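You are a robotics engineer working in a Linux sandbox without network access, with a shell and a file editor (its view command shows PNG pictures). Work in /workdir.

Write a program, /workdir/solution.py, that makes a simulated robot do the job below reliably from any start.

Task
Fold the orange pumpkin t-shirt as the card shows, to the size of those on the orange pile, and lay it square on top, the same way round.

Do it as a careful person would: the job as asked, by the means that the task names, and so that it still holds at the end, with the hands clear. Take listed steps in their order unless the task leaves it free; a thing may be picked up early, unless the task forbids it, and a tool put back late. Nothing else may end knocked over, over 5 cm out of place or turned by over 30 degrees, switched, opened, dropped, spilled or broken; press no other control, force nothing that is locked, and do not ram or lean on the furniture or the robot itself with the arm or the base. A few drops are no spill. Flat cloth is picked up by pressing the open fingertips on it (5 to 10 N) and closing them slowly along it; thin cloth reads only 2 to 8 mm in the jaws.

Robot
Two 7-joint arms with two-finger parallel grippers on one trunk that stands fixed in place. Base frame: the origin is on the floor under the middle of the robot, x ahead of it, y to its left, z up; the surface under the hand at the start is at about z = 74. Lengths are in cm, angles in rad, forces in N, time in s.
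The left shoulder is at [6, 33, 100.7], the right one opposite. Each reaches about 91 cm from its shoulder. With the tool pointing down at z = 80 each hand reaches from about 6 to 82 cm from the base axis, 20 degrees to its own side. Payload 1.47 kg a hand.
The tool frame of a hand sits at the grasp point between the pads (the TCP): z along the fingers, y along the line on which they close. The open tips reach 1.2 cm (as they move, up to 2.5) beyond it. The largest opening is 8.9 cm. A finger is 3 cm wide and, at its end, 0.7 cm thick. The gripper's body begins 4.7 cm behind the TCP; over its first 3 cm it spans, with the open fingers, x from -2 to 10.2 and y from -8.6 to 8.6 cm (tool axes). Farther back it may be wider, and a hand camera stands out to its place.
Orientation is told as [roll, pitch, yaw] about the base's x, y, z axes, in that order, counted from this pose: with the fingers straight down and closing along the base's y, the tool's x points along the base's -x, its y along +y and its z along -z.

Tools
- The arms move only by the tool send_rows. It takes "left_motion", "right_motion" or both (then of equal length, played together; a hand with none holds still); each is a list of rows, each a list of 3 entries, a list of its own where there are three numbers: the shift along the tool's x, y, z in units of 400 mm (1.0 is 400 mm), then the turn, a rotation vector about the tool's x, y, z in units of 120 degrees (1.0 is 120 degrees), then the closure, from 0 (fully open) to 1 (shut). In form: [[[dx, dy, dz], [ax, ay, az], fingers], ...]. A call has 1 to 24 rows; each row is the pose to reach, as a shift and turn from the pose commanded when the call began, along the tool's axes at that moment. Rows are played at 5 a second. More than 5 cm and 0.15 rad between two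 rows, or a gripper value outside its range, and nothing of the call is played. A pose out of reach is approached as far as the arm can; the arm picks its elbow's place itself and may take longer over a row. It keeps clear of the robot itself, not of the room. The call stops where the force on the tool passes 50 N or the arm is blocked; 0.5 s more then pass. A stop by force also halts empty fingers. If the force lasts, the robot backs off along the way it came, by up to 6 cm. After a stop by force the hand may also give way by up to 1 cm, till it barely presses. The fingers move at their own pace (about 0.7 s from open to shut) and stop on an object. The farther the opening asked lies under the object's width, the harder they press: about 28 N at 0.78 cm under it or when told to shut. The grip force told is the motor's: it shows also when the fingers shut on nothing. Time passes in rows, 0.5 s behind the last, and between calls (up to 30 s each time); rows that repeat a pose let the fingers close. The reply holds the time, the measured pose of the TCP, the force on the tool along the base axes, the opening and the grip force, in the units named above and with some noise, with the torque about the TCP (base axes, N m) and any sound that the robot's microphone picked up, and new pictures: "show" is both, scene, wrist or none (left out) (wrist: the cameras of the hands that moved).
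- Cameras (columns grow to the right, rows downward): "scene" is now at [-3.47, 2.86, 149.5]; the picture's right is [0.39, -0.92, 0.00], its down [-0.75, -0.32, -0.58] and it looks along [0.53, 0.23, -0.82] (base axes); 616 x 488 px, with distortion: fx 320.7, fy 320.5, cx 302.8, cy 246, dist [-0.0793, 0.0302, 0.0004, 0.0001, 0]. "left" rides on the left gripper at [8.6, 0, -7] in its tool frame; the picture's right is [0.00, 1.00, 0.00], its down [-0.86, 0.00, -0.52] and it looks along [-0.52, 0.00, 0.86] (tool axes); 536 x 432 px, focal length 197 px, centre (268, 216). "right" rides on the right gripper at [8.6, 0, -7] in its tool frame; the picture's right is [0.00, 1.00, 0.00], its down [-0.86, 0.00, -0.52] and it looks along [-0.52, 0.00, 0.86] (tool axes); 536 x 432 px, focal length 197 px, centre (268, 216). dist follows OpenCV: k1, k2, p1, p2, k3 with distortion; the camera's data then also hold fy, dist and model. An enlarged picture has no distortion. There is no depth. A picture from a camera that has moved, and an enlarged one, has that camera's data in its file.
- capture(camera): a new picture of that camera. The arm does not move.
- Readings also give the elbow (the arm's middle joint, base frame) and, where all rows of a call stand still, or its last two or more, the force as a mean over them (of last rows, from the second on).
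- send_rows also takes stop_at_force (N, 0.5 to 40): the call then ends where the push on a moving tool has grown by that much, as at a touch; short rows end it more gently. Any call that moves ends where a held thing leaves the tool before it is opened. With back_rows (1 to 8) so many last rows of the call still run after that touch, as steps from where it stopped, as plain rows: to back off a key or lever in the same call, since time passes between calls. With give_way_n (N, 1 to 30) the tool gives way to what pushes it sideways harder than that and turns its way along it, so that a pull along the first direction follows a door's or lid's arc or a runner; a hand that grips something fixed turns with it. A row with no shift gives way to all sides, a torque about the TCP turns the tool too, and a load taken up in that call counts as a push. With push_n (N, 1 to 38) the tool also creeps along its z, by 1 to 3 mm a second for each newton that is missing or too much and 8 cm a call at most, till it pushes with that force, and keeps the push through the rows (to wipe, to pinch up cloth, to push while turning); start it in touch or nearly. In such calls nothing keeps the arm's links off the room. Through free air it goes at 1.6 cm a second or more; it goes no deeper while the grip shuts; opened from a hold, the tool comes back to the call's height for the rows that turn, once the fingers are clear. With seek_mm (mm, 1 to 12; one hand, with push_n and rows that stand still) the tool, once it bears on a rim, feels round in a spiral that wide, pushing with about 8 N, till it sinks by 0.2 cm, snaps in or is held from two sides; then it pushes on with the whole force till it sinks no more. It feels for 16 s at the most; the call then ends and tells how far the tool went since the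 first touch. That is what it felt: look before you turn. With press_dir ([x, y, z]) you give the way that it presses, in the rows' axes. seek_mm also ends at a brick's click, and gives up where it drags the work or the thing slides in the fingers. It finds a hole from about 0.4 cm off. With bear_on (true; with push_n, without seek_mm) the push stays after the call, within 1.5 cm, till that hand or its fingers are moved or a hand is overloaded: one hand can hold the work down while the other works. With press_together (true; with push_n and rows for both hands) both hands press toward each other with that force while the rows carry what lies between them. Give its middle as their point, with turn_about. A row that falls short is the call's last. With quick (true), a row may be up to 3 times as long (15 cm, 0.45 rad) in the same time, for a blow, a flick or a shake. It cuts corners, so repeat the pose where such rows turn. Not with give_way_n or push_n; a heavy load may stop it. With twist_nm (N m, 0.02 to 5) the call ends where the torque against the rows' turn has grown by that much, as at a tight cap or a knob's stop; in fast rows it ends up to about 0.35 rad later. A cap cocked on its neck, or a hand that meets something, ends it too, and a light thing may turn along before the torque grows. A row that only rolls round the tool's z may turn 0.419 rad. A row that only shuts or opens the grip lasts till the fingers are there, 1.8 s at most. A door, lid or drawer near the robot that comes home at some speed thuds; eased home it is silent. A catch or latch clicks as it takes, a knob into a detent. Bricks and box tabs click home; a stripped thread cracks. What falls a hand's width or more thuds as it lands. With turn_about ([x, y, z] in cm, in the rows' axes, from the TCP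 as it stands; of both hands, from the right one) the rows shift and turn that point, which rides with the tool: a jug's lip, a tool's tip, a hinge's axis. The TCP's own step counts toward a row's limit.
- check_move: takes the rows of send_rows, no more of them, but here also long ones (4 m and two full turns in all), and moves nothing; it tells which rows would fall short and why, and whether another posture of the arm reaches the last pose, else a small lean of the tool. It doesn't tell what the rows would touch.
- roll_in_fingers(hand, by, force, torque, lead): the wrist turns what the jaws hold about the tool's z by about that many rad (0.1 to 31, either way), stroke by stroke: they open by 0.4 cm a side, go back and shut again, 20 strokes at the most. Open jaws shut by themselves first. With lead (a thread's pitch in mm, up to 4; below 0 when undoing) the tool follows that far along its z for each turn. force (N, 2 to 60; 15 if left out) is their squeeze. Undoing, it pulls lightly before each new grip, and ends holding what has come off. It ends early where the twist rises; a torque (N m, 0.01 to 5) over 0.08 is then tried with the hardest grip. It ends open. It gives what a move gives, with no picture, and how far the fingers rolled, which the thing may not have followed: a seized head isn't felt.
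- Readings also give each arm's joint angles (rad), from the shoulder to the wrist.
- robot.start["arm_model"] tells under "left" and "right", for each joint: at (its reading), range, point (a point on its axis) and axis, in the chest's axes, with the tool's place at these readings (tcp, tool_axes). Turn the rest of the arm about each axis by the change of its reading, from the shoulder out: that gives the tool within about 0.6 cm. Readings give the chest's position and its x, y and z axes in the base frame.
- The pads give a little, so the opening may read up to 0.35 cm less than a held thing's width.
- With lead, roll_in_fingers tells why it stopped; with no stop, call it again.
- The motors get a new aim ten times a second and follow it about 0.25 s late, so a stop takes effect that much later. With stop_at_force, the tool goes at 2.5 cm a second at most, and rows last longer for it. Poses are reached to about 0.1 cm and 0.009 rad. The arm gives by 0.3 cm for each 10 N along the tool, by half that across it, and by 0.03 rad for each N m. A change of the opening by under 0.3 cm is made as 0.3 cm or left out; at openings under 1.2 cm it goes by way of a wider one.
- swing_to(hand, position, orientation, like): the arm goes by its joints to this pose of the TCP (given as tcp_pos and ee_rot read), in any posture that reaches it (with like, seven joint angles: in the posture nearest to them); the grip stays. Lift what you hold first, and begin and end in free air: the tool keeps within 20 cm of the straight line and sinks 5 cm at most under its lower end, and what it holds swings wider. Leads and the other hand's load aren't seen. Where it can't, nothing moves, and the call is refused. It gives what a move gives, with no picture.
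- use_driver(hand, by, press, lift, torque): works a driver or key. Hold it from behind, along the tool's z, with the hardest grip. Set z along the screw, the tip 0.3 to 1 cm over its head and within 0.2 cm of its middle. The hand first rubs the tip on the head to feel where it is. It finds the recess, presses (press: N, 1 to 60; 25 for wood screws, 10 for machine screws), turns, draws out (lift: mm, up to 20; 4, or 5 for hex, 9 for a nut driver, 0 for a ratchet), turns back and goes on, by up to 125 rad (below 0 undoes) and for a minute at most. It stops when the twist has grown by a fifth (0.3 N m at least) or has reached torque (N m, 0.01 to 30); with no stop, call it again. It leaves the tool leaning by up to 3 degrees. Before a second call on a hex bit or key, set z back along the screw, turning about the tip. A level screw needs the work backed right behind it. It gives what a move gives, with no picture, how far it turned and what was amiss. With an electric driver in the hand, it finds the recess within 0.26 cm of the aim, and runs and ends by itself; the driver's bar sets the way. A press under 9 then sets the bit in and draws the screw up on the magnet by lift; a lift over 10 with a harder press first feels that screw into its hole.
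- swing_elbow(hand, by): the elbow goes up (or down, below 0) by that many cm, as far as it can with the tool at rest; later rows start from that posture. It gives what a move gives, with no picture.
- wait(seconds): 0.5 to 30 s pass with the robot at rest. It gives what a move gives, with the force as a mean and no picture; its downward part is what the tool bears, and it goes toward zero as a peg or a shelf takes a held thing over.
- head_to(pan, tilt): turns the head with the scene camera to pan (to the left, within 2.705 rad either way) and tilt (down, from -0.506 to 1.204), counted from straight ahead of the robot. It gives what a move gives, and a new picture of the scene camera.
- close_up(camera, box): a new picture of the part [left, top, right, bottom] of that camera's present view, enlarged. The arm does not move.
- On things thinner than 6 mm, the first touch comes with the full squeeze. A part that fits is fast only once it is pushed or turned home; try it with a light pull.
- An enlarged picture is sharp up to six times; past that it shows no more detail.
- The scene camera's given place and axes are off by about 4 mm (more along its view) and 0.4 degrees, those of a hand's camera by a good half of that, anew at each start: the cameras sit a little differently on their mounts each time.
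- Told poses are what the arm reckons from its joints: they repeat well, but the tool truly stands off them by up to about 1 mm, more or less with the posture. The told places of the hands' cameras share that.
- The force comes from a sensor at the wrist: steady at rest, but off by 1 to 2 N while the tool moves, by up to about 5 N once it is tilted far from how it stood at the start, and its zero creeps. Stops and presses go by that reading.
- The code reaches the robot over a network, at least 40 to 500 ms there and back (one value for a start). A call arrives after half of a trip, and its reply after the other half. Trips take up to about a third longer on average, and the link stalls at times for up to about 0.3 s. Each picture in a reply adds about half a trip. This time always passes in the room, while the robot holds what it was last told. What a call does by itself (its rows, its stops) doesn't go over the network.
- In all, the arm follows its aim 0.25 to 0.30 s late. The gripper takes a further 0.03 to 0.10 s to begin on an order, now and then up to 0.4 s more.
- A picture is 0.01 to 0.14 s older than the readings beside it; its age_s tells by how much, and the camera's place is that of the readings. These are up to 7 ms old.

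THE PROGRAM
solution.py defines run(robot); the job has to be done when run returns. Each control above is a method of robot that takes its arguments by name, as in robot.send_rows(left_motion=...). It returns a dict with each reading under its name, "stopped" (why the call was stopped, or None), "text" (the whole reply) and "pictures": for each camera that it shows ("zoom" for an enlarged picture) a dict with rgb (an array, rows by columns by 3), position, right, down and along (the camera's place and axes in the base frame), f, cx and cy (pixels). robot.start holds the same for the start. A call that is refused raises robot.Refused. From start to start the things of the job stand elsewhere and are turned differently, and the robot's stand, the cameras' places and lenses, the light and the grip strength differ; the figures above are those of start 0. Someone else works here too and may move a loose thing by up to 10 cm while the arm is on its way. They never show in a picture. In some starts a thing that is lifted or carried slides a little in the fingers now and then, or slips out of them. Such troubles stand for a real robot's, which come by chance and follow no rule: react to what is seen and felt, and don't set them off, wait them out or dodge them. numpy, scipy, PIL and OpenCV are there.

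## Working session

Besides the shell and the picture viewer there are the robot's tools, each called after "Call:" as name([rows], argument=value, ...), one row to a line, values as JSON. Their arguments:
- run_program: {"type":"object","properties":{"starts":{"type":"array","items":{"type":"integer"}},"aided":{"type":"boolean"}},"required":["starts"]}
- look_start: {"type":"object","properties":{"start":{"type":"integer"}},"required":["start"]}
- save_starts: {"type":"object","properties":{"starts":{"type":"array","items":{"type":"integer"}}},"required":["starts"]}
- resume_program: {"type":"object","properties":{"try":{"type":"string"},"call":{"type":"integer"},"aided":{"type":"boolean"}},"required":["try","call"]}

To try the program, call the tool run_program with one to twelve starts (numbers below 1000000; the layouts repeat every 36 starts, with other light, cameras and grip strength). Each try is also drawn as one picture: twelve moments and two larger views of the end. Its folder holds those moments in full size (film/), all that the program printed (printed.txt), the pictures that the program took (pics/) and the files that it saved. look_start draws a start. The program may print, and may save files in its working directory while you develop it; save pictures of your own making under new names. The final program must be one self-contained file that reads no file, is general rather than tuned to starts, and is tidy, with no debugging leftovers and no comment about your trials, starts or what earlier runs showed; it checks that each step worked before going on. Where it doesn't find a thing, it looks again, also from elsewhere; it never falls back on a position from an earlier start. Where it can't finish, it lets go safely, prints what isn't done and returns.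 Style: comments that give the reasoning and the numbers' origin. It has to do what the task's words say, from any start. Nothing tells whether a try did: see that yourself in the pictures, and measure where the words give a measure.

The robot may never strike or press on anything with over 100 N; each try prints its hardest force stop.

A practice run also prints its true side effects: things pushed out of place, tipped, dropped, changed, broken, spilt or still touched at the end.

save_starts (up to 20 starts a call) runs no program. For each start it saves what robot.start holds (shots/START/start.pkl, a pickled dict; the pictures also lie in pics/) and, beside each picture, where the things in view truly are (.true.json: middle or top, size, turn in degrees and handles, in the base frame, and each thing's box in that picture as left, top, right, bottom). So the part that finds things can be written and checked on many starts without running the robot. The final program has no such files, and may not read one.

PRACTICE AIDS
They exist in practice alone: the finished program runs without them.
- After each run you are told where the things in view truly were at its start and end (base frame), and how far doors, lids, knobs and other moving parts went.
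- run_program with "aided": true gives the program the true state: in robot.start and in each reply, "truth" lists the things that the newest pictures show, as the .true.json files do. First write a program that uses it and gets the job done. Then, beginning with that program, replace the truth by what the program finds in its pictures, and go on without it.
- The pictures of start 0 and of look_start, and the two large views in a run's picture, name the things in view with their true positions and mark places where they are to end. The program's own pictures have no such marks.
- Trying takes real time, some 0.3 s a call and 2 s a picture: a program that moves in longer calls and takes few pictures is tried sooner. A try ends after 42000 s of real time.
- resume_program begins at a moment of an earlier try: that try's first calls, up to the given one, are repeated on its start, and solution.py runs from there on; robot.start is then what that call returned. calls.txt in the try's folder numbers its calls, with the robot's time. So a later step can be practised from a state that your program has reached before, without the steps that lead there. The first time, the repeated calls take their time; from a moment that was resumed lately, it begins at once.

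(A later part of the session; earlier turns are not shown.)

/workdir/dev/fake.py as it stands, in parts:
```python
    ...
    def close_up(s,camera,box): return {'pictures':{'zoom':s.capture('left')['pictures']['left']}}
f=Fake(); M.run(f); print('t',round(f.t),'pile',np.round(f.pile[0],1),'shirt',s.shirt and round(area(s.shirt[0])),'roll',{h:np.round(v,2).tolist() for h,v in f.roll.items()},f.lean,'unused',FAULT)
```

```bash
cd /workdir; sed -i "s/'shirt',s.shirt and round(area(s.shirt\[0\]))/'shirt',f.shirt and round(area(f.shirt[0]))/" dev/fake.py; for a in "24.5 0 42+76j" "34.5 0 64+76j" "34.5 -10 64+64j" "24.5 -10 41+64j"; do python3 dev/fake.py solution.py $a 2>&1 | tail -5; done
```

```text
t 197 pile (41.5+76j) shirt None roll {'left': [-1.85, 2.88], 'right': [-2.3, 2.73]} {'flipl': 0, 'flipr': 0, 'fold_sidel': 0, 'fold_sider': 0, 'fold_heml': 4, 'fold_hemr': 4, 'turn_onto_pilel': 13, 'turn_onto_piler': 13} unused []
t 198 pile (63.5+75.9j) shirt None roll {'left': [-1.81, 2.88], 'right': [-2.3, 2.69]} {'flipl': 0, 'flipr': 0, 'fold_sidel': 0, 'fold_sider': 0, 'fold_heml': 4, 'fold_hemr': 10, 'turn_onto_pilel': 13, 'turn_onto_piler': 13} unused []
t 194 pile (63.5+63.9j) shirt None roll {'left': [-1.58, 2.88], 'right': [-2.3, 2.62]} {'flipl': 0, 'flipr': 0, 'fold_sidel': 0, 'fold_sider': 0, 'fold_heml': 4, 'fold_hemr': 4, 'turn_onto_pilel': 13, 'turn_onto_piler': 13} unused []
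t 193 pile (40.5+64j) shirt None roll {'left': [-1.55, 2.88], 'right': [-2.3, 2.66]} {'flipl': 0, 'flipr': 0, 'fold_sidel': 0, 'fold_sider': 0, 'fold_heml': 4, 'fold_hemr': 4, 'turn_onto_pilel': 13, 'turn_onto_piler': 13} unused []
```

Call:
run_program(starts=[37,41,53,55], aided=true)

```text
start 37: the program ran to its end; ended at 266 s after 131 calls; force stops 3, the hardest at 96 N; side effects: none; picture: runs/032_start37/film.png
truly, at the start (base frame, cm): orange pumpkin t-shirt middle [60.7, 35.1, 74.2], its own corners (two of the hem, then the upper outer ends) [[39.4, 49.0, 74.2], [41.1, 18.9, 74.2], [72.0, 12.7, 74.3], [69.5, 58.7, 74.3]], the middle of its top edge [78.7, 36.1, 74.2], 100% lying open; fudge bar middle [49.5, -7.5, 75.1], turned -4.0 degrees; orange treat box left inner wall middle [50.0, -19.2, 74.1], turned to 0.0 degrees (shut 90.0, open 0.0); orange treat box left wall top middle [50.0, -21.9, 74.1], turned to 0.0 degrees (shut 90.0, open 0.0); orange treat box left outer wall middle [50.0, -24.7, 74.1], turned to -0.0 degrees (shut 90.0, open 0.0); orange treat box left front ear middle [42.4, -25.3, 74.1], turned to -0.0 degrees (shut 90.0, open 0.0); orange treat box left back ear middle [57.6, -25.3, 74.1], turned to 0.0 degrees (shut 90.0, open 0.0); orange treat box left lid wing middle [65.4, -26.6, 74.1], turned to 0.0 degrees (shut 90.0, open 0.0)
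truly, at the end (base frame, cm): orange pumpkin t-shirt middle [50.7, 69.3, 79.4], its own corners (two of the hem, then the upper outer ends) [[59.0, 74.1, 78.7], [57.6, 65.7, 79.0], [54.3, 75.5, 80.0], [51.1, 63.9, 79.4]], the middle of its top edge [61.5, 69.2, 78.2], 27% lying open; orange treat box left front ear middle [42.4, -25.3, 74.1], turned to -0.0 degrees (shut 90.0, open 0.0); orange treat box front wall middle [42.3, -36.0, 74.1], turned to 0.0 degrees (shut 90.0, open 0.0); orange treat box left outer wall middle [50.0, -24.7, 74.1], turned to -0.0 degrees (shut 90.0, open 0.0); orange treat box left wall top middle [50.0, -21.9, 74.1], turned to 0.0 degrees (shut 90.0, open 0.0); orange treat box left inner wall middle [50.0, -19.2, 74.1], turned to 0.0 degrees (shut 90.0, open 0.0); orange treat box middle [50.0, -36.0, 74.1], turned -90.0 degrees; folded pumpkin t-shirt middle [51.7, 69.8, 77.0], turned -87.0 degrees; fudge bar middle [49.5, -7.5, 75.1], turned -4.0 degrees; orange treat box left back ear middle [57.6, -25.3, 74.1], turned to 0.0 degrees (shut 90.0, open 0.0); folded pumpkin t-shirt middle [51.3, 69.2, 75.0], turned -89.0 degrees; orange treat box right front ear middle [42.4, -46.8, 74.1], turned to -0.0 degrees (shut 90.0, open 0.0); orange treat box back wall middle [57.7, -36.0, 74.1], turned to -0.0 degrees (shut 90.0, open 0.0); orange treat box right outer wall middle [50.0, -47.3, 74.1], turned to -0.0 degrees (shut 90.0, open 0.0); orange treat box right wall top middle [50.0, -50.1, 74.1], turned to 0.0 degrees (shut 90.0, open 0.0); orange treat box left lid wing middle [65.4, -26.6, 74.1], turned to 0.0 degrees (shut 90.0, open 0.0)
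truly, parts that move: orange treat box left inner wall turns from 90 (shut) to 0 (open) degrees: 0 at the start, 0 to 0 on the way, 0 at the end; orange treat box left wall top turns from 90 (shut) to 0 (open) degrees: 0 at the start, 0 to 0 on the way, 0 at the end; orange treat box left outer wall turns from 90 (shut) to 0 (open) degrees: -0 at the start, -0 to -0 on the way, -0 at the end; orange treat box left front ear turns from 90 (shut) to 0 (open) degrees: -0 at the start, -0 to -0 on the way, -0 at the end; orange treat box left back ear turns from 90 (shut) to 0 (open) degrees: 0 at the start, 0 to 0 on the way, 0 at the end; orange treat box left lid wing turns from 90 (shut) to 0 (open) degrees: 0 at the start, 0 to 0 on the way, 0 at the end; orange treat box front wall turns from 90 (shut) to 0 (open) degrees: 0 at the start, 0 to 0 on the way, 0 at the end; orange treat box right front ear turns from 90 (shut) to 0 (open) degrees: -0 at the start, -0 to -0 on the way, -0 at the end
Looking again, as it found no way there; nothing moved.

start 41: the program ran to its end; ended at 269 s after 125 calls; force stops 0; side effects: none; picture: runs/032_start41/film.png
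truly, at the start (base frame, cm): orange pumpkin t-shirt middle [54.1, 39.8, 74.2], its own corners (two of the hem, then the upper outer ends) [[33.0, 54.0, 74.2], [34.2, 23.9, 74.2], [65.1, 17.2, 74.3], [63.2, 63.2, 74.3]], the middle of its top edge [72.1, 40.6, 74.2], 100% lying open; fudge bar middle [44.5, -2.5, 75.1], turned -4.0 degrees; orange treat box left inner wall middle [45.0, -14.2, 74.1], turned to 0.0 degrees (shut 90.0, open 0.0); orange treat box left wall top middle [45.0, -16.9, 74.1], turned to 0.0 degrees (shut 90.0, open 0.0); orange treat box left outer wall middle [45.0, -19.7, 74.1], turned to -0.0 degrees (shut 90.0, open 0.0); orange treat box left back ear middle [52.6, -20.3, 74.1], turned to 0.0 degrees (shut 90.0, open 0.0); orange treat box left front ear middle [37.4, -20.3, 74.1], turned to -0.0 degrees (shut 90.0, open 0.0); orange treat box left lid wing middle [60.4, -21.6, 74.1], turned to 0.0 degrees (shut 90.0, open 0.0); folded pumpkin t-shirt middle [49.9, 76.4, 77.0], turned -88.0 degrees; folded pumpkin t-shirt middle [49.4, 75.7, 75.0], turned -90.0 degrees
truly, at the end (base frame, cm): orange pumpkin t-shirt middle [48.6, 76.4, 79.3], its own corners (two of the hem, then the upper outer ends) [[56.9, 80.6, 79.5], [56.6, 72.2, 79.6], [50.9, 82.3, 79.7], [52.0, 71.4, 79.3]], the middle of its top edge [59.2, 77.5, 78.2], 27% lying open; orange treat box left front ear middle [37.4, -20.3, 74.1], turned to -0.0 degrees (shut 90.0, open 0.0); orange treat box front wall middle [37.3, -31.0, 74.1], turned to 0.0 degrees (shut 90.0, open 0.0); orange treat box left outer wall middle [45.0, -19.7, 74.1], turned to -0.0 degrees (shut 90.0, open 0.0); orange treat box middle [45.0, -31.0, 74.1], turned -90.0 degrees; orange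 treat box left wall top middle [45.0, -16.9, 74.1], turned to 0.0 degrees (shut 90.0, open 0.0); orange treat box left inner wall middle [45.0, -14.2, 74.1], turned to 0.0 degrees (shut 90.0, open 0.0); orange treat box right front ear middle [37.4, -41.8, 74.1], turned to -0.0 degrees (shut 90.0, open 0.0); orange treat box left back ear middle [52.6, -20.3, 74.1], turned to 0.0 degrees (shut 90.0, open 0.0); orange treat box back wall middle [52.7, -31.0, 74.1], turned to -0.0 degrees (shut 90.0, open 0.0); folded pumpkin t-shirt middle [50.2, 76.3, 77.0], turned -84.0 degrees; orange treat box right outer wall middle [45.0, -42.3, 74.1], turned to -0.0 degrees (shut 90.0, open 0.0); fudge bar middle [44.5, -2.5, 75.1], turned -4.0 degrees; folded pumpkin t-shirt middle [49.8, 75.9, 75.0], turned -87.0 degrees; orange treat box right wall top middle [45.0, -45.1, 74.1], turned to 0.0 degrees (shut 90.0, open 0.0); orange treat box right back ear middle [52.6, -41.8, 74.1], turned to 0.0 degrees (shut 90.0, open 0.0)
truly, parts that move: orange treat box left inner wall turns from 90 (shut) to 0 (open) degrees: 0 at the start, 0 to 0 on the way, 0 at the end; orange treat box left wall top turns from 90 (shut) to 0 (open) degrees: 0 at the start, 0 to 0 on the way, 0 at the end; orange treat box left outer wall turns from 90 (shut) to 0 (open) degrees: -0 at the start, -0 to -0 on the way, -0 at the end; orange treat box left back ear turns from 90 (shut) to 0 (open) degrees: 0 at the start, 0 to 0 on the way, 0 at the end; orange treat box left front ear turns from 90 (shut) to 0 (open) degrees: -0 at the start, -0 to -0 on the way, -0 at the end; orange treat box left lid wing turns from 90 (shut) to 0 (open) degrees: 0 at the start, 0 to 0 on the way, 0 at the end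; orange treat box front wall turns from 90 (shut) to 0 (open) degrees: 0 at the start, 0 to 0 on the way, 0 at the end; orange treat box back wall turns from 90 (shut) to 0 (open) degrees: -0 at the start, -0 to -0 on the way, -0 at the end

start 53: the program ran to its end; ended at 266 s after 132 calls; force stops 1, the hardest at 150 N; side effects: none; picture: runs/032_start53/film.png
truly, at the start (base frame, cm): orange pumpkin t-shirt middle [47.2, 30.2, 74.2], its own corners (two of the hem, then the upper outer ends) [[26.1, 44.4, 74.2], [27.3, 14.4, 74.2], [58.2, 7.6, 74.3], [56.3, 53.6, 74.3]], the middle of its top edge [65.2, 30.9, 74.2], 100% lying open; folded pumpkin t-shirt middle [40.9, 64.5, 77.0], turned -85.0 degrees; folded pumpkin t-shirt middle [40.4, 63.9, 75.0], turned -87.0 degrees; fudge bar middle [39.5, -12.5, 75.1], turned -4.0 degrees; orange treat box left inner wall middle [40.0, -24.2, 74.1], turned to 0.0 degrees (shut 90.0, open 0.0); folding card middle [80.7, 28.5, 87.3], turned -90.0 degrees; orange treat box left wall top middle [40.0, -26.9, 74.1], turned to 0.0 degrees (shut 90.0, open 0.0)
truly, at the end (base frame, cm): orange pumpkin t-shirt middle [41.5, 63.5, 79.4], its own corners (two of the hem, then the upper outer ends) [[51.1, 67.5, 78.7], [48.8, 58.5, 78.6], [46.7, 67.3, 80.0], [42.5, 58.5, 79.6]], the middle of its top edge [51.7, 61.4, 78.2], 27% lying open; orange treat box left inner wall middle [40.0, -24.2, 74.1], turned to 0.0 degrees (shut 90.0, open 0.0); orange treat box left wall top middle [40.0, -26.9, 74.1], turned to 0.0 degrees (shut 90.0, open 0.0); orange treat box left front ear middle [32.4, -30.2, 74.1], turned to -0.0 degrees (shut 90.0, open 0.0); orange treat box left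 outer wall middle [40.0, -29.7, 74.1], turned to -0.0 degrees (shut 90.0, open 0.0); fudge bar middle [39.5, -12.5, 75.1], turned -4.0 degrees; orange treat box left back ear middle [47.6, -30.2, 74.1], turned to 0.0 degrees (shut 90.0, open 0.0); orange treat box front wall middle [32.3, -41.0, 74.1], turned to 0.0 degrees (shut 90.0, open 0.0); orange treat box middle [40.0, -41.0, 74.1], turned -90.0 degrees; folded pumpkin t-shirt middle [42.2, 64.1, 77.0], turned -96.0 degrees; orange treat box back wall middle [47.7, -41.0, 74.1], turned to -0.0 degrees (shut 90.0, open 0.0); orange treat box left lid wing middle [55.4, -31.5, 74.1], turned to 0.0 degrees (shut 90.0, open 0.0); folded pumpkin t-shirt middle [41.8, 62.2, 75.0], turned -102.0 degrees; orange treat box lid middle [55.2, -41.0, 74.1], turned to -0.0 degrees (shut 90.0, open 0.0); orange treat box right front ear middle [32.4, -51.8, 74.1], turned to -0.0 degrees (shut 90.0, open 0.0); orange treat box right outer wall middle [40.0, -52.3, 74.1], turned to -0.0 degrees (shut 90.0, open 0.0)
truly, parts that move: orange treat box left inner wall turns from 90 (shut) to 0 (open) degrees: 0 at the start, 0 to 0 on the way, 0 at the end; orange treat box left wall top turns from 90 (shut) to 0 (open) degrees: 0 at the start, 0 to 0 on the way, 0 at the end; orange treat box left outer wall turns from 90 (shut) to 0 (open) degrees: -0 at the start, -0 to -0 on the way, -0 at the end; orange treat box left front ear turns from 90 (shut) to 0 (open) degrees: -0 at the start, -0 to -0 on the way, -0 at the end; orange treat box left back ear turns from 90 (shut) to 0 (open) degrees: 0 at the start, 0 to 0 on the way, 0 at the end; orange treat box front wall turns from 90 (shut) to 0 (open) degrees: 0 at the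 start, 0 to 0 on the way, 0 at the end; orange treat box left lid wing turns from 90 (shut) to 0 (open) degrees: 0 at the start, 0 to 0 on the way, 0 at the end; orange treat box back wall turns from 90 (shut) to 0 (open) degrees: -0 at the start, -0 to -0 on the way, -0 at the end
Looking again, as it found no way there; nothing moved.

start 55: the program ran to its end; ended at 257 s after 125 calls; force stops 1, the hardest at 59 N; side effects: none; picture: runs/032_start55/film.png
truly, at the start (base frame, cm): orange pumpkin t-shirt middle [58.0, 26.2, 74.2], its own corners (two of the hem, then the upper outer ends) [[36.8, 40.3, 74.2], [38.2, 10.2, 74.2], [69.1, 3.7, 74.3], [67.0, 49.7, 74.3]], the middle of its top edge [76.0, 27.1, 74.2], 100% lying open; fudge bar middle [49.5, -12.5, 75.1], turned -4.0 degrees; orange treat box left inner wall middle [50.0, -24.2, 74.1], turned to 0.0 degrees (shut 90.0, open 0.0); orange treat box left wall top middle [50.0, -26.9, 74.1], turned to 0.0 degrees (shut 90.0, open 0.0); folded pumpkin t-shirt middle [64.1, 68.0, 77.0], turned -87.0 degrees; folded pumpkin t-shirt middle [63.6, 67.3, 75.0], turned -90.0 degrees; orange treat box left outer wall middle [50.0, -29.7, 74.1], turned to -0.0 degrees (shut 90.0, open 0.0); orange treat box left front ear middle [42.4, -30.2, 74.1], turned to -0.0 degrees (shut 90.0, open 0.0); orange treat box left back ear middle [57.6, -30.2, 74.1], turned to 0.0 degrees (shut 90.0, open 0.0)
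truly, at the end (base frame, cm): orange pumpkin t-shirt middle [63.2, 67.8, 79.3], its own corners (two of the hem, then the upper outer ends) [[71.9, 71.9, 79.1], [71.8, 64.3, 78.4], [64.3, 74.7, 79.9], [65.8, 62.0, 79.1]], the middle of its top edge [73.5, 68.9, 78.3], 27% lying open; orange treat box left front ear middle [42.4, -30.2, 74.1], turned to -0.0 degrees (shut 90.0, open 0.0); orange treat box left inner wall middle [50.0, -24.2, 74.1], turned to 0.0 degrees (shut 90.0, open 0.0); orange treat box left wall top middle [50.0, -26.9, 74.1], turned to 0.0 degrees (shut 90.0, open 0.0); orange treat box left outer wall middle [50.0, -29.7, 74.1], turned to -0.0 degrees (shut 90.0, open 0.0); fudge bar middle [49.5, -12.5, 75.1], turned -4.0 degrees; orange treat box front wall middle [42.3, -41.0, 74.1], turned to 0.0 degrees (shut 90.0, open 0.0); folded pumpkin t-shirt middle [64.3, 67.9, 77.0], turned -84.0 degrees; orange treat box middle [50.0, -41.0, 74.1], turned -90.0 degrees; folded pumpkin t-shirt middle [64.0, 67.6, 75.0], turned -86.0 degrees; orange treat box left back ear middle [57.6, -30.2, 74.1], turned to 0.0 degrees (shut 90.0, open 0.0); orange treat box back wall middle [57.7, -41.0, 74.1], turned to -0.0 degrees (shut 90.0, open 0.0); orange treat box right front ear middle [42.4, -51.8, 74.1], turned to -0.0 degrees (shut 90.0, open 0.0); orange treat box left lid wing middle [65.4, -31.5, 74.1], turned to 0.0 degrees (shut 90.0, open 0.0); orange treat box right outer wall middle [50.0, -52.3, 74.1], turned to -0.0 degrees (shut 90.0, open 0.0); orange treat box right wall top middle [50.0, -55.1, 74.1], turned to 0.0 degrees (shut 90.0, open 0.0)
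truly, parts that move: orange treat box left inner wall turns from 90 (shut) to 0 (open) degrees: 0 at the start, 0 to 0 on the way, 0 at the end; orange treat box left wall top turns from 90 (shut) to 0 (open) degrees: 0 at the start, 0 to 0 on the way, 0 at the end; orange treat box left outer wall turns from 90 (shut) to 0 (open) degrees: -0 at the start, -0 to -0 on the way, -0 at the end; orange treat box left front ear turns from 90 (shut) to 0 (open) degrees: -0 at the start, -0 to -0 on the way, -0 at the end; orange treat box left back ear turns from 90 (shut) to 0 (open) degrees: 0 at the start, 0 to 0 on the way, 0 at the end; orange treat box front wall turns from 90 (shut) to 0 (open) degrees: 0 at the start, 0 to 0 on the way, 0 at the end; orange treat box back wall turns from 90 (shut) to 0 (open) degrees: -0 at the start, -0 to -0 on the way, -0 at the end; orange treat box right front ear turns from 90 (shut) to 0 (open) degrees: -0 at the start, -0 to -0 on the way, -0 at the end
```

```bash
cd /workdir; for s in 37 53 55; do echo == $s; grep -B5 -A3 STOP runs/032_start$s/log.txt | grep -v TRUTH | cut -c1-260; done; for s in 37 41 53 55; do grep -c swing_to runs/032_start$s/log.txt; done
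```

```text
== 37
     l [39.6, 6.5, 75.8] F[0.4, 1.1, 4.0] g8.9 q[1.1, 0.3, -0.4, 2.4, 0.3, 0.5, 0.5]
     r [64.7, 6.6, 75.6] F[0.5, 0.8, 3.6] g8.96 q[0.3, 1.2, 0.5, 0.9, -0.5, 1.1, 0.8]
65 send_rows turn_strip/slide/see_shirt/see_shirt/look/travel t=134.0 w=1194
     l [39.6, 6.5, 88.7] F[0.2, -0.1, 0.0] g8.9 q[1.1, -0.0, -0.5, 2.3, -0.0, 0.8, 0.7]
     r [64.5, 6.5, 88.5] F[-0.3, -0.5, -1.1] g8.9 q[0.3, 1.0, 0.5, 0.9, -0.5, 1.3, 0.8]
66 send_rows turn_strip/slide/see_shirt/see_shirt/look/travel t=136.3 w=1195 STOP stopped in row 8 (left hand): the force on the tool passed its limit at 62 N (the readings are from after the stop) (hand on the other arm); the commanded pose is now the measure
     l [41.0, -0.5, 101.0] F[-3.7, -4.6, 1.4] g8.9 q[1.2, 0.1, -0.4, 1.8, -0.1, 1.3, 1.3]
     r [49.6, -10.1, 93.6] F[-2.1, -0.4, 1.7] g8.9 q[-0.4, 0.2, 0.9, 2.0, -0.2, 1.1, 0.1]
     TEXT stops so far: 1, the hardest at 62 N | stopped in row 8 (left hand): the force on the tool passed its limit at 62 N (the readings are from after the stop) (hand on the other arm); the commanded pose is now the measured one
67 swing_to turn_strip/slide/see_shirt/see_shirt/look/travel/swing t=138.1 w=1197 STOP stopped (left hand): the force on the tool passed its limit at 58 N (the readings are from after the stop) (hand on the other arm); the commanded pose is now the measured on
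     l [37.5, -4.2, 101.1] F[-5.0, -3.3, 0.5] g8.9 q[1.2, 0.1, -0.3, 1.8, -0.1, 1.3, 1.3]
     r [46.9, -16.1, 95.4] F[2.4, 1.1, 2.7] g8.9 q[0.1, -0.0, 0.4, 2.1, -0.2, 1.2, -0.0]
     TEXT stops so far: 2, the hardest at 62 N | stopped (left hand): the force on the tool passed its limit at 58 N (the readings are from after the stop) (hand on the other arm); the commanded pose is now the measured one
68 swing_to ['turn_strip', 'slide', 'see_shirt', 'see_shirt', 'look', 'travel', 'swing'] REFUSED it found no way there; nothing moved
69 send_rows see_shirt/see_shirt/look/travel t=139.7 w=1198 STOP stopped in row 3 (left hand): the force on the tool passed its limit at 96 N (the readings are from after the stop) (hand on the other arm); the commanded pose is now the measured one
     l [37.6, -2.8, 103.1] F[2.9, 4.4, 1.1] g8.9 q[1.2, -0.0, -0.3, 1.9, -0.1, 1.3, 1.4]
     r [45.4, -15.5, 96.1] F[0.5, 3.1, -0.8] g8.9 q[0.1, -0.1, 0.4, 2.1, -0.1, 1.2, -0.1]
     TEXT the right wrist leant on something, up to 17 N | stops so far: 3, the hardest at 96 N | stopped in row 3 (left hand): the force on the tool passed its limit at 96 N (the readings are from after the stop) (hand on the other arm); the commanded pose is
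== 53
     l [30.4, 1.4, 75.7] F[0.6, 0.7, 4.3] g8.88 q[1.0, 0.2, -0.1, 2.5, 0.0, 0.4, 0.9]
     r [55.4, 1.6, 75.7] F[0.6, 1.2, 3.7] g8.93 q[0.1, 0.8, 0.6, 1.6, -0.6, 0.9, 1.0]
66 send_rows turn_strip/slide/see_shirt/see_shirt/look/travel t=133.4 w=1307
     l [30.4, 1.5, 88.8] F[-0.4, -0.3, -0.3] g8.83 q[1.0, -0.1, -0.1, 2.4, -0.0, 0.8, 0.9]
     r [55.4, 1.4, 88.7] F[-0.1, 0.4, 0.0] g8.83 q[0.1, 0.6, 0.7, 1.6, -0.4, 1.1, 0.9]
67 send_rows turn_strip/slide/see_shirt/see_shirt/look/travel t=135.8 w=1309 STOP stopped in row 8 (right hand): the force on the tool passed its limit at 150 N (the readings are from after the stop) (hand on the other arm); the commanded pose is now the measu
     l [34.2, -4.4, 102.9] F[0.4, 1.0, -0.1] g8.83 q[0.9, 0.0, 0.0, 1.8, -0.1, 1.4, 1.7]
     r [42.1, -15.7, 94.0] F[-1.1, -0.9, -1.8] g8.83 q[-0.5, -0.2, 0.9, 2.2, 0.1, 1.1, -0.3]
     TEXT the right wrist leant on something, up to 92 N | hardest press of base, trunk or arm so far: 64 N | stops so far: 1, the hardest at 150 N | stopped in row 8 (right hand): the force on the tool passed its limit at 150 N (the readings are from after th
== 55
     l [39.5, 1.6, 75.8] F[0.5, 0.8, 4.3] g8.92 q[0.8, 0.3, -0.1, 2.3, 0.1, 0.5, 0.7]
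     r [64.6, 1.8, 75.6] F[0.7, 0.6, 4.0] g8.92 q[0.2, 1.1, 0.6, 1.1, -0.6, 1.1, 0.8]
64 send_rows turn_strip/slide/see_shirt/see_shirt/look/travel t=128.3 w=1256
     l [39.4, 1.6, 88.7] F[-0.5, -0.1, 0.3] g8.88 q[0.8, 0.1, -0.1, 2.2, 0.0, 0.9, 0.8]
     r [64.4, 1.7, 88.6] F[-0.1, -0.2, 0.0] g8.88 q[0.2, 0.9, 0.7, 1.0, -0.5, 1.3, 0.8]
65 send_rows turn_strip/slide/see_shirt/see_shirt/look/travel t=130.6 w=1257 STOP stopped in row 8 (left hand): the force on the tool passed its limit at 59 N (the readings are from after the stop) (hand on the other arm); the commanded pose is now the measure
     l [41.5, -4.8, 101.5] F[-0.6, 0.8, 0.3] g8.88 q[0.9, 0.2, -0.1, 1.7, -0.1, 1.3, 1.5]
     r [48.9, -13.6, 93.8] F[-0.8, 1.2, 1.0] g8.88 q[-0.7, 0.3, 1.2, 2.0, -0.2, 1.2, 0.1]
     TEXT the right wrist leant on something, up to 20 N | stops so far: 1, the hardest at 59 N | stopped in row 8 (left hand): the force on the tool passed its limit at 59 N (the readings are from after the stop) (hand on the other arm); the commanded pose is
5
2
4
2
```

```bash
cd /workdir && ls && ls dev src runs && wc -l src/*.py && cat src/a_head.py src/b_arms.py
```

```text
__pycache__
dev
pics
runs
shots
solution.py
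src
start0
dev:
devjob.py
e1.py
e2.py
e3.py
e4.py
fake.py
geo.py
hook.py
last.sh
lib.py
mk.sh
mont.py
off.py
plans.py
sum.sh
t_all.py
t_flip.py
t_fold.py
t_res.py
t_survey.py
top.py
up.py

runs:
002_start0
003_start0
004_start0
005_start0
006_start0
007_start0
008_start0
009_start0
010_start0
011_start0
012_start0
013_start0
014_start0
015_start0
016_start0
017_start0
018_start0
019_start0
020_start0
021_start0
022_start0
023_start0
024_start0
025_start0
026_start1
026_start10
026_start13
026_start17
026_start19
026_start2
026_start3
026_start4
026_start5
026_start6
026_start7
026_start8
027_start1
027_start10
027_start17
027_start19
027_start3
027_start5
028_start1
028_start10
028_start17
028_start19
028_start3
028_start5
029_start17
030_start17
031_start37
031_start46
032_start37
032_start41
032_start53
032_start55

src:
a_head.py
b_arms.py
c_eyes.py
d_job.py
   40 src/a_head.py
  197 src/b_arms.py
  145 src/c_eyes.py
  377 src/d_job.py
  759 total
"""Fold the pumpkin t-shirt as its card shows and lay it square on the pile.

Places on the table are complex numbers x + iy (cm, base frame), so that multiplying by a
unit number turns them. Places on the shirt are u + iv: u runs from the middle of the hem to
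the collar and v to the left of that, seen from above. Heights count from the table top.
"""
from collections import namedtuple
from contextlib import suppress

import cv2
import numpy as np
from scipy.spatial import cKDTree
from scipy.spatial.transform import Rotation

DEG = np.pi / 180
TABLE = 74.0
OPEN = 8.9
HANDS = ("left", "right")
SIDE = {"left": 1, "right": -1}
SHOULDER = {"left": np.array([6, 33, 100.7]), "right": np.array([6, -33, 100.7])}
TOOL_DOWN = np.diag([-1.0, 1.0, -1.0])  # the tool's axes where ee_rot reads zero
CLEAR = 13.5  # a swing may sink by 5 cm from here, and still passes over the pile with the shirt on it


class Failed(Exception):
    """A step did not work out."""


def unit(z):
    return z / abs(z)


def turn(angle):
    return np.exp(1j * angle)


def xy(z):
    return np.stack([np.real(z), np.imag(z)], -1)


# ---------------------------------------------------------------------------- the arms

class Pose(namedtuple("Pose", "at z yaw lean gap", defaults=(0j, OPEN))):
    """A hand: place and height of its fingertips, the bearing of its camera (not wrapped, as
    the wrist cannot spin on), where the fingers point (direction times angle), and the opening."""

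    def frame(self):
        """The TCP and the tool's axes."""
        axes = (lean_turn(self.lean) * Rotation.from_euler("z", self.yaw - np.pi)).as_matrix() @ TOOL_DOWN
        tip = np.array([self.at.real, self.at.imag, TABLE + self.z])
        return tip - tip_length(self.gap) * axes[:, 2], axes

    def moved(self, by=0j, up=0.0, **changes):
        return self._replace(at=self.at + by, z=self.z + up)._replace(**changes)

    def distance(self, other):
        return np.hypot(abs(other.at - self.at), other.z - self.z)

    def toward(self, other, part):
        return Pose(*(a + part * (b - a) for a, b in zip(self, other)))


def lean_turn(lean):
    return Rotation.from_rotvec([lean.imag, -lean.real, 0])


def tip_length(gap):
    """How far the tips reach beyond the TCP; the fingers swing on links (measured by touch)."""
    return np.interp(gap, [0, 2, 4, 6, OPEN], [2.5, 2.56, 2.43, 2.14, 1.24])


def outward(hand, at):
    return unit(at - complex(*SHOULDER[hand][:2]))


def strain(hand, pose):
    """1 where a pose lies too far for the arm, -1 where it lies too near, else 0."""
    tcp, axes = pose.frame()
    # By the arm model, the wrist lies 24.7 cm behind the TCP and 7.6 cm aside, and from 13.4 to
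    # 64.9 cm from the shoulder. With the wrist far ahead, hand and forearm come into one line,
    # and there the arm's joints flip.
    x, y, ahead = axes.T @ (tcp - SHOULDER[hand]) - [0, 0, 24.7]
    span = np.hypot(np.hypot(x, y) - 7.6, ahead)
    return 1 if span > 63 else -1 if span < 16 or ahead > span ** 2 / 100 else 0


def in_reach(hand, pose, way=None):
    """The pose with its fingers leant outward (or that way) or back, as little as reaching it takes."""
    way = strain(hand, pose) * (way or outward(hand, pose.at))
    for angle in np.arange(0, 60 * DEG, DEG):
        leant = pose._replace(lean=pose.lean + angle * way)
        if not strain(hand, leant):
            return leant
    raise Failed(f"the {hand} hand cannot reach ({pose.at.real:.0f}, {pose.at.imag:.0f})")


def look_pose(at, yaw, height):
    """The camera at that height over a place; leant so that the fingers hide little round it."""
    pose = Pose(at, height, yaw, 12 * DEG * turn(yaw))
    tcp, axes = pose.frame()
    camera = tcp + axes @ [8.6, 0, -7]
    return pose.moved(at - complex(*camera[:2]), TABLE + height - camera[2])


def closing_along(way, about):
    """The yaw nearest to about at which the fingers close along that way."""
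    return about + (np.angle(way) - about) % np.pi - np.pi / 2


class Arms:
    """Moves the hands through Poses. Rows count from the commanded pose, so that is kept here."""

    def __init__(self, robot):
        self.robot = robot
        self.reading = robot.wait(seconds=0.5)
        self.pose = {hand: self.measured(hand) for hand in HANDS}

    def order(self, control, **arguments):
        try:
            self.reading = control(**arguments)
        except self.robot.Refused as refusal:
            raise Failed(str(refusal)) from refusal

    def measured(self, hand):
        rot = Rotation.from_euler("xyz", self.reading[hand + "_ee_rot"])
        fingers = rot.apply([0, 0, -1])
        gap = self.reading[hand + "_finger_gap"]
        tip = self.reading[hand + "_tcp_pos"] + tip_length(gap) * fingers
        at = complex(*tip[:2])
        lean = turn(np.arctan2(fingers[1], fingers[0])) * np.arccos(min(1.0, -fingers[2]))
        yaw = (lean_turn(lean).inv() * rot).as_rotvec()[2] + np.pi
        # The last joint tells which way round the wrist is wound.
        wound = np.angle(outward(hand, at)) + SIDE[hand] * self.reading[hand + "_joint angles"][6]
        return Pose(at, tip[2] - TABLE, wound + np.angle(turn(yaw - wound)), lean, gap)

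    def move(self, ways, speed=20.0, rows=1, push=None):
        """Take each hand through its Pose or list of Poses, in step, at speed (cm/s) and in at
        least so many rows a leg. With push (N) the hands bear down with that force meanwhile."""
        ways = {hand: [self.pose[hand]] + [in_reach(hand, p) for p in ([way] if isinstance(way, Pose) else way)]
                for hand, way in ways.items()}
        steps = []
        for leg in range(1, len(next(iter(ways.values())))):
            count = rows
            for a, b in (way[leg - 1:leg + 1] for way in ways.values()):
                length = max(a.distance(b), np.linalg.norm(b.frame()[0] - a.frame()[0]))
                angle = np.hypot(b.yaw - a.yaw, abs(b.lean - a.lean))
                # Five rows a second; a row may turn 0.15 rad.
                count = max(count, int(np.ceil(max(5 * length / speed, angle / 0.125))))
            steps += [{hand: way[leg - 1].toward(way[leg], (i + 1) / count) for hand, way in ways.items()}
                      for i in range(count)]
        for first in range(0, len(steps), 24):
            self.send(steps[first:first + 24], push)

    def send(self, steps, push):
        call = {"push_n": push} if push else {}
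        for hand in steps[0]:
            origin, axes = self.pose[hand].frame()
            call[hand + "_motion"] = []
            for step in steps:
                tcp, goal = step[hand].frame()
                call[hand + "_motion"].append([
                    (axes.T @ (tcp - origin) / 40).tolist(),
                    (Rotation.from_matrix(axes.T @ goal).as_rotvec() / (120 * DEG)).tolist(),
                    float(np.clip(1 - step[hand].gap / OPEN, 0, 1))])
        self.order(self.robot.send_rows, **call)
        trouble = self.reading["stopped"]
        for hand, goal in steps[-1].items():
            now = self.measured(hand)
            if push:
                # The hand has crept along its fingers, and the arm gives by 0.03 cm for each N.
                fingers = goal.frame()[1][:, 2]
                crept = (now.z - goal.z) / fingers[2] + 0.03 * self.reading[hand + "_force"][2]
                goal = goal.moved(crept * complex(*fingers[:2]), crept * fingers[2])
            if now.distance(goal) > 1.2:
                trouble = trouble or f"the {hand} hand fell short"
            self.pose[hand] = goal
        if trouble:
            for hand in steps[0]:
                self.pose[hand] = self.measured(hand)._replace(gap=self.pose[hand].gap)
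            raise Failed(trouble)

    def settle(self):
        """Let the free hands come to rest and take over where they truly are."""
        self.order(self.robot.wait, seconds=0.5)
        for hand in HANDS:
            now = self.measured(hand)
            self.pose[hand] = self.pose[hand]._replace(at=now.at, z=now.z)

    def swing(self, hand, pose):
        """Go to a pose in free air by the joints, with the elbow up and the forearm not twisted."""
        pose = in_reach(hand, pose)
        tcp, axes = pose.frame()
        bearing = np.angle(outward(hand, pose.at))
        self.order(self.robot.swing_to, hand=hand, position=tcp.tolist(),
                   orientation=Rotation.from_matrix(axes @ TOOL_DOWN).as_euler("xyz").tolist(),
                   like=[bearing, -0.3, 0, 2.2, 0, 1.1, SIDE[hand] * (pose.yaw - bearing)])
        self.pose[hand] = (self.measured(hand) if self.reading["stopped"] else pose)._replace(gap=self.pose[hand].gap)

    def raise_elbows(self, hands):
        """Rows let the elbow wander, till it meets the trunk or the other arm: set it upright."""
        for hand in hands:
            joints = self.reading[hand + "_joint angles"]
            if max(abs(joints[2]), abs(joints[4])) > 1.15 or joints[5] < 0:
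                with suppress(Failed):
                    self.swing(hand, self.pose[hand])

    def travel(self, goals):
        """Bring empty hands to their goals, up and over everything on the table."""
        def high(pose):
            return pose._replace(z=max(pose.z, CLEAR))

        if any(self.pose[hand].z < CLEAR for hand in goals):
            self.move({hand: high(self.pose[hand]) for hand in goals})
            self.raise_elbows(goals)
        try:
            self.move({hand: high(goal) for hand, goal in goals.items()})
        except Failed:
            for hand, goal in goals.items():
                self.swing(hand, high(goal))
        self.raise_elbows(goals)
        if any(goal.z < CLEAR for goal in goals.values()):
            self.move(goals)

    def press(self, goals, force):
        """Set the fingertips down from the goals, which lie about 1 cm over the cloth."""
        self.travel(goals)
        for _ in range(6):
            self.move({hand: self.pose[hand] for hand in goals}, rows=5, push=force)
            if all(self.reading[hand + "_force"][2] > 0.6 * force for hand in goals):
                return
        raise Failed("the fingers found nothing to press on")

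    def holds(self, hand):
        """Shut on nothing, the jaws read 0; on this cloth 0.1 cm or more."""
        return self.reading[hand + "_finger_gap"] > 0.04
```

```bash
cd /workdir && cat src/c_eyes.py
```

```text
# ---------------------------------------------------------------------------- the pictures

CELL = 0.2  # cm; about what a pixel covers from the heights that the hand looks from
PLAN = np.arange(10, 100, CELL)[:, None] + 1j * np.arange(-35, 105, CELL)


def closed_line(corners):
    """Points every half centimetre round a polygon."""
    ring = np.append(corners, corners[0])
    run = np.append(0, np.cumsum(abs(np.diff(ring))))
    return np.interp(np.arange(0, run[-1], 0.5), run, ring)


def pattern(left, right):
    """An outline from the corners of its two halves, each given from hem to collar."""
    return closed_line(np.concatenate([left, np.conj(right[::-1])]))


# The spread shirt as measured from above: hem corner, armpit, the sleeve's two corners,
# shoulder, neck.
HEM, CUFF_LOW, CUFF_TOP, NECK = 15.05j, 21.8 + 18.9j, 29.8 + 23.7j, 39.85 + 5.05j
OPEN_HALF = np.array([HEM, 23 + 15.2j, CUFF_LOW, CUFF_TOP, 35.2 + 14.7j, 38.6 + 6.4j, NECK, 38.5 + 2j])
WIDTH, LENGTH = 16.8, 19.6  # folded: the card asks for 16.5 x 19.8 cm
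FOLDED_HALF = np.array([0.5j * WIDTH, 37.3 + 0.5j * WIDTH, *OPEN_HALF[-3:]])
SPREAD = pattern(OPEN_HALF, OPEN_HALF)
ONE_SIDE_IN = pattern(FOLDED_HALF, OPEN_HALF)
STRIP = pattern(FOLDED_HALF, FOLDED_HALF)
PACKET_HALF = np.append(0.5j * WIDTH, FOLDED_HALF[1:] - NECK.real + LENGTH) - LENGTH / 2
PACKET = pattern(PACKET_HALF, PACKET_HALF)  # counted from its middle


def area(outline):
    return cv2.contourArea(xy(outline).astype(np.float32))


def cells(points):
    """Rows and columns of the plan."""
    return np.round(xy(points - PLAN[0, 0]) / CELL).astype(np.int32)


class Shape(namedtuple("Shape", "origin along outline model misfit")):
    """Cloth as found: its frame, its outline in that frame, and how far (cm) that strays from a model."""

    def place(self, point):
        return self.origin + self.along * point

    def bearing(self):
        """The collar's direction, counted from -90 to 270 degrees: the shirt is turned only in between."""
        return np.angle(self.along / 1j) + np.pi / 2

    def reframed(self, origin, toward):
        """The same cloth in a frame that runs from one of its points toward another."""
        along = unit(toward - origin)
        return self._replace(origin=self.place(origin), along=self.along * along, outline=(self.outline - origin) / along)

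    def corner(self, near, way, radius=5.0):
        """The point of the outline round near that lies farthest that way."""
        distance = abs(self.outline - near)
        points = self.outline[distance < distance.min() + radius]
        reach = (points / unit(way)).real
        return points[reach > reach.max() - 0.15].mean()

    def edge(self, near, way):
        """Where a finger's width (3 cm) going that way through near leaves the cloth."""
        way = unit(way)
        points = (self.outline - near) / way
        points = points[(abs(points.imag) < 1.5) & (abs(points.real) < 6)]
        if not len(points):
            raise Failed("the cloth's edge is not where its shape says")
        return near + way * np.percentile(points.real, 60)


def fit(outline, model, bearings):
    """Lay the model on the outline by closest points, from each of these first bearings."""
    tree = cKDTree(xy(outline))
    shapes = []
    for along in bearings:
        near = outline
        for _ in range(40):
            origin = near.mean() - along * model.mean()
            near = outline[tree.query(xy(origin + along * model))[1]]
            along = unit(np.vdot(model - model.mean(), near - near.mean()))
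        own = (outline - origin) / along
        misses = np.append(abs(origin + along * model - near), cKDTree(xy(model)).query(xy(own))[0])
        shapes.append(Shape(origin, along, own, model, np.sqrt(np.mean(misses ** 2))))
    return min(shapes, key=lambda shape: shape.misfit)


class View:
    """A hand camera's picture, redrawn as a plan of the level at some height over the table."""

    def __init__(self, picture, height=0.3):
        self.picture = picture
        rays = np.dstack([PLAN.real, PLAN.imag, np.full(PLAN.shape, TABLE + height)]) - picture["position"]
        depth = np.maximum(rays @ picture["along"], 1e-3)
        column, row = ((picture[centre] - 0.5 + picture["f"] * (rays @ picture[axis]) / depth).astype(np.float32)
                       for centre, axis in (("cx", "right"), ("cy", "down")))
        plan = cv2.remap(np.asarray(picture["rgb"], np.float32), column, row, cv2.INTER_LINEAR)
        self.rgb = cv2.GaussianBlur(plan, (0, 0), 0.8) + 1
        red, green, blue = np.moveaxis(self.rgb, 2, 0)
        self.light = self.rgb.max(2)
        self.colourful = 1 - self.rgb.min(2) / self.light
        # Ratios hold in any light: blue to red is 0.25 on the cloth and over 0.8 on the table.
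        self.orange = (blue < 0.52 * red) & (green < 0.7 * red) & (blue < green) & (red > 50)

    def outlines(self, mask, least):
        """The outlines of the mask's patches of at least that area (cm2), the largest first."""
        mask = cv2.morphologyEx(mask.astype(np.uint8), cv2.MORPH_OPEN, np.ones((3, 3), np.uint8))
        rings = cv2.findContours(mask, cv2.RETR_EXTERNAL, cv2.CHAIN_APPROX_NONE)[0]
        return [PLAN[ring[:, 0, 1], ring[:, 0, 0]] for ring in sorted(rings, key=cv2.contourArea, reverse=True)
                if cv2.contourArea(ring) * CELL ** 2 >= least]

    def ink(self, outline):
        """The points of the black print inside an outline."""
        inside = cv2.fillPoly(np.zeros(PLAN.shape, np.uint8), [cells(outline)[:, ::-1].copy()], 1)
        inside = cv2.erode(inside, np.ones((15, 15), np.uint8)) > 0  # rims lie in shadow
        return PLAN[inside & (self.light < 0.62 * np.median(self.light[inside])) & (self.colourful < 0.62)]

    def strays(self, outline):
        """How far (cm) the cloth's edge near the camera lies from where an outline has it."""
        near = outline[abs(outline - complex(*self.picture["position"][:2])) < 11]
        near = near[self.light[tuple(cells(near).T)] > 70]  # not behind the black fingers, nor outside the picture
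        edges = self.outlines(self.orange, 2)
        if not edges:
            return np.inf
        return np.percentile(cKDTree(xy(np.concatenate(edges))).query(xy(near))[0], 80) if len(near) else 0.0

    def printed(self, outline):
        """Whether the face shows: of its 25 cm2, 5 or more are seen even from far off."""
        return len(self.ink(outline)) * CELL ** 2 > 3

    def paleness(self, at):
        """The green of each cell against that of the table round a place."""
        green = self.rgb[..., 1]
        table = (self.colourful < 0.3) & (self.light > 60) & (abs(PLAN - at) < 25)
        return green / np.median(green[table])

    def table_edge(self, at):
        """The x at which the pale table top ends, between that place and the robot."""
        beside = abs(PLAN[0].imag - at.imag) < 30
        share = ((self.colourful < 0.3) & (self.paleness(at) > 0.65))[:, beside].mean(1)
        x = PLAN[:, 0].real
        off = x[(share < 0.2) & (x < at.real - 10)]
        return off.max() if len(off) else None
```

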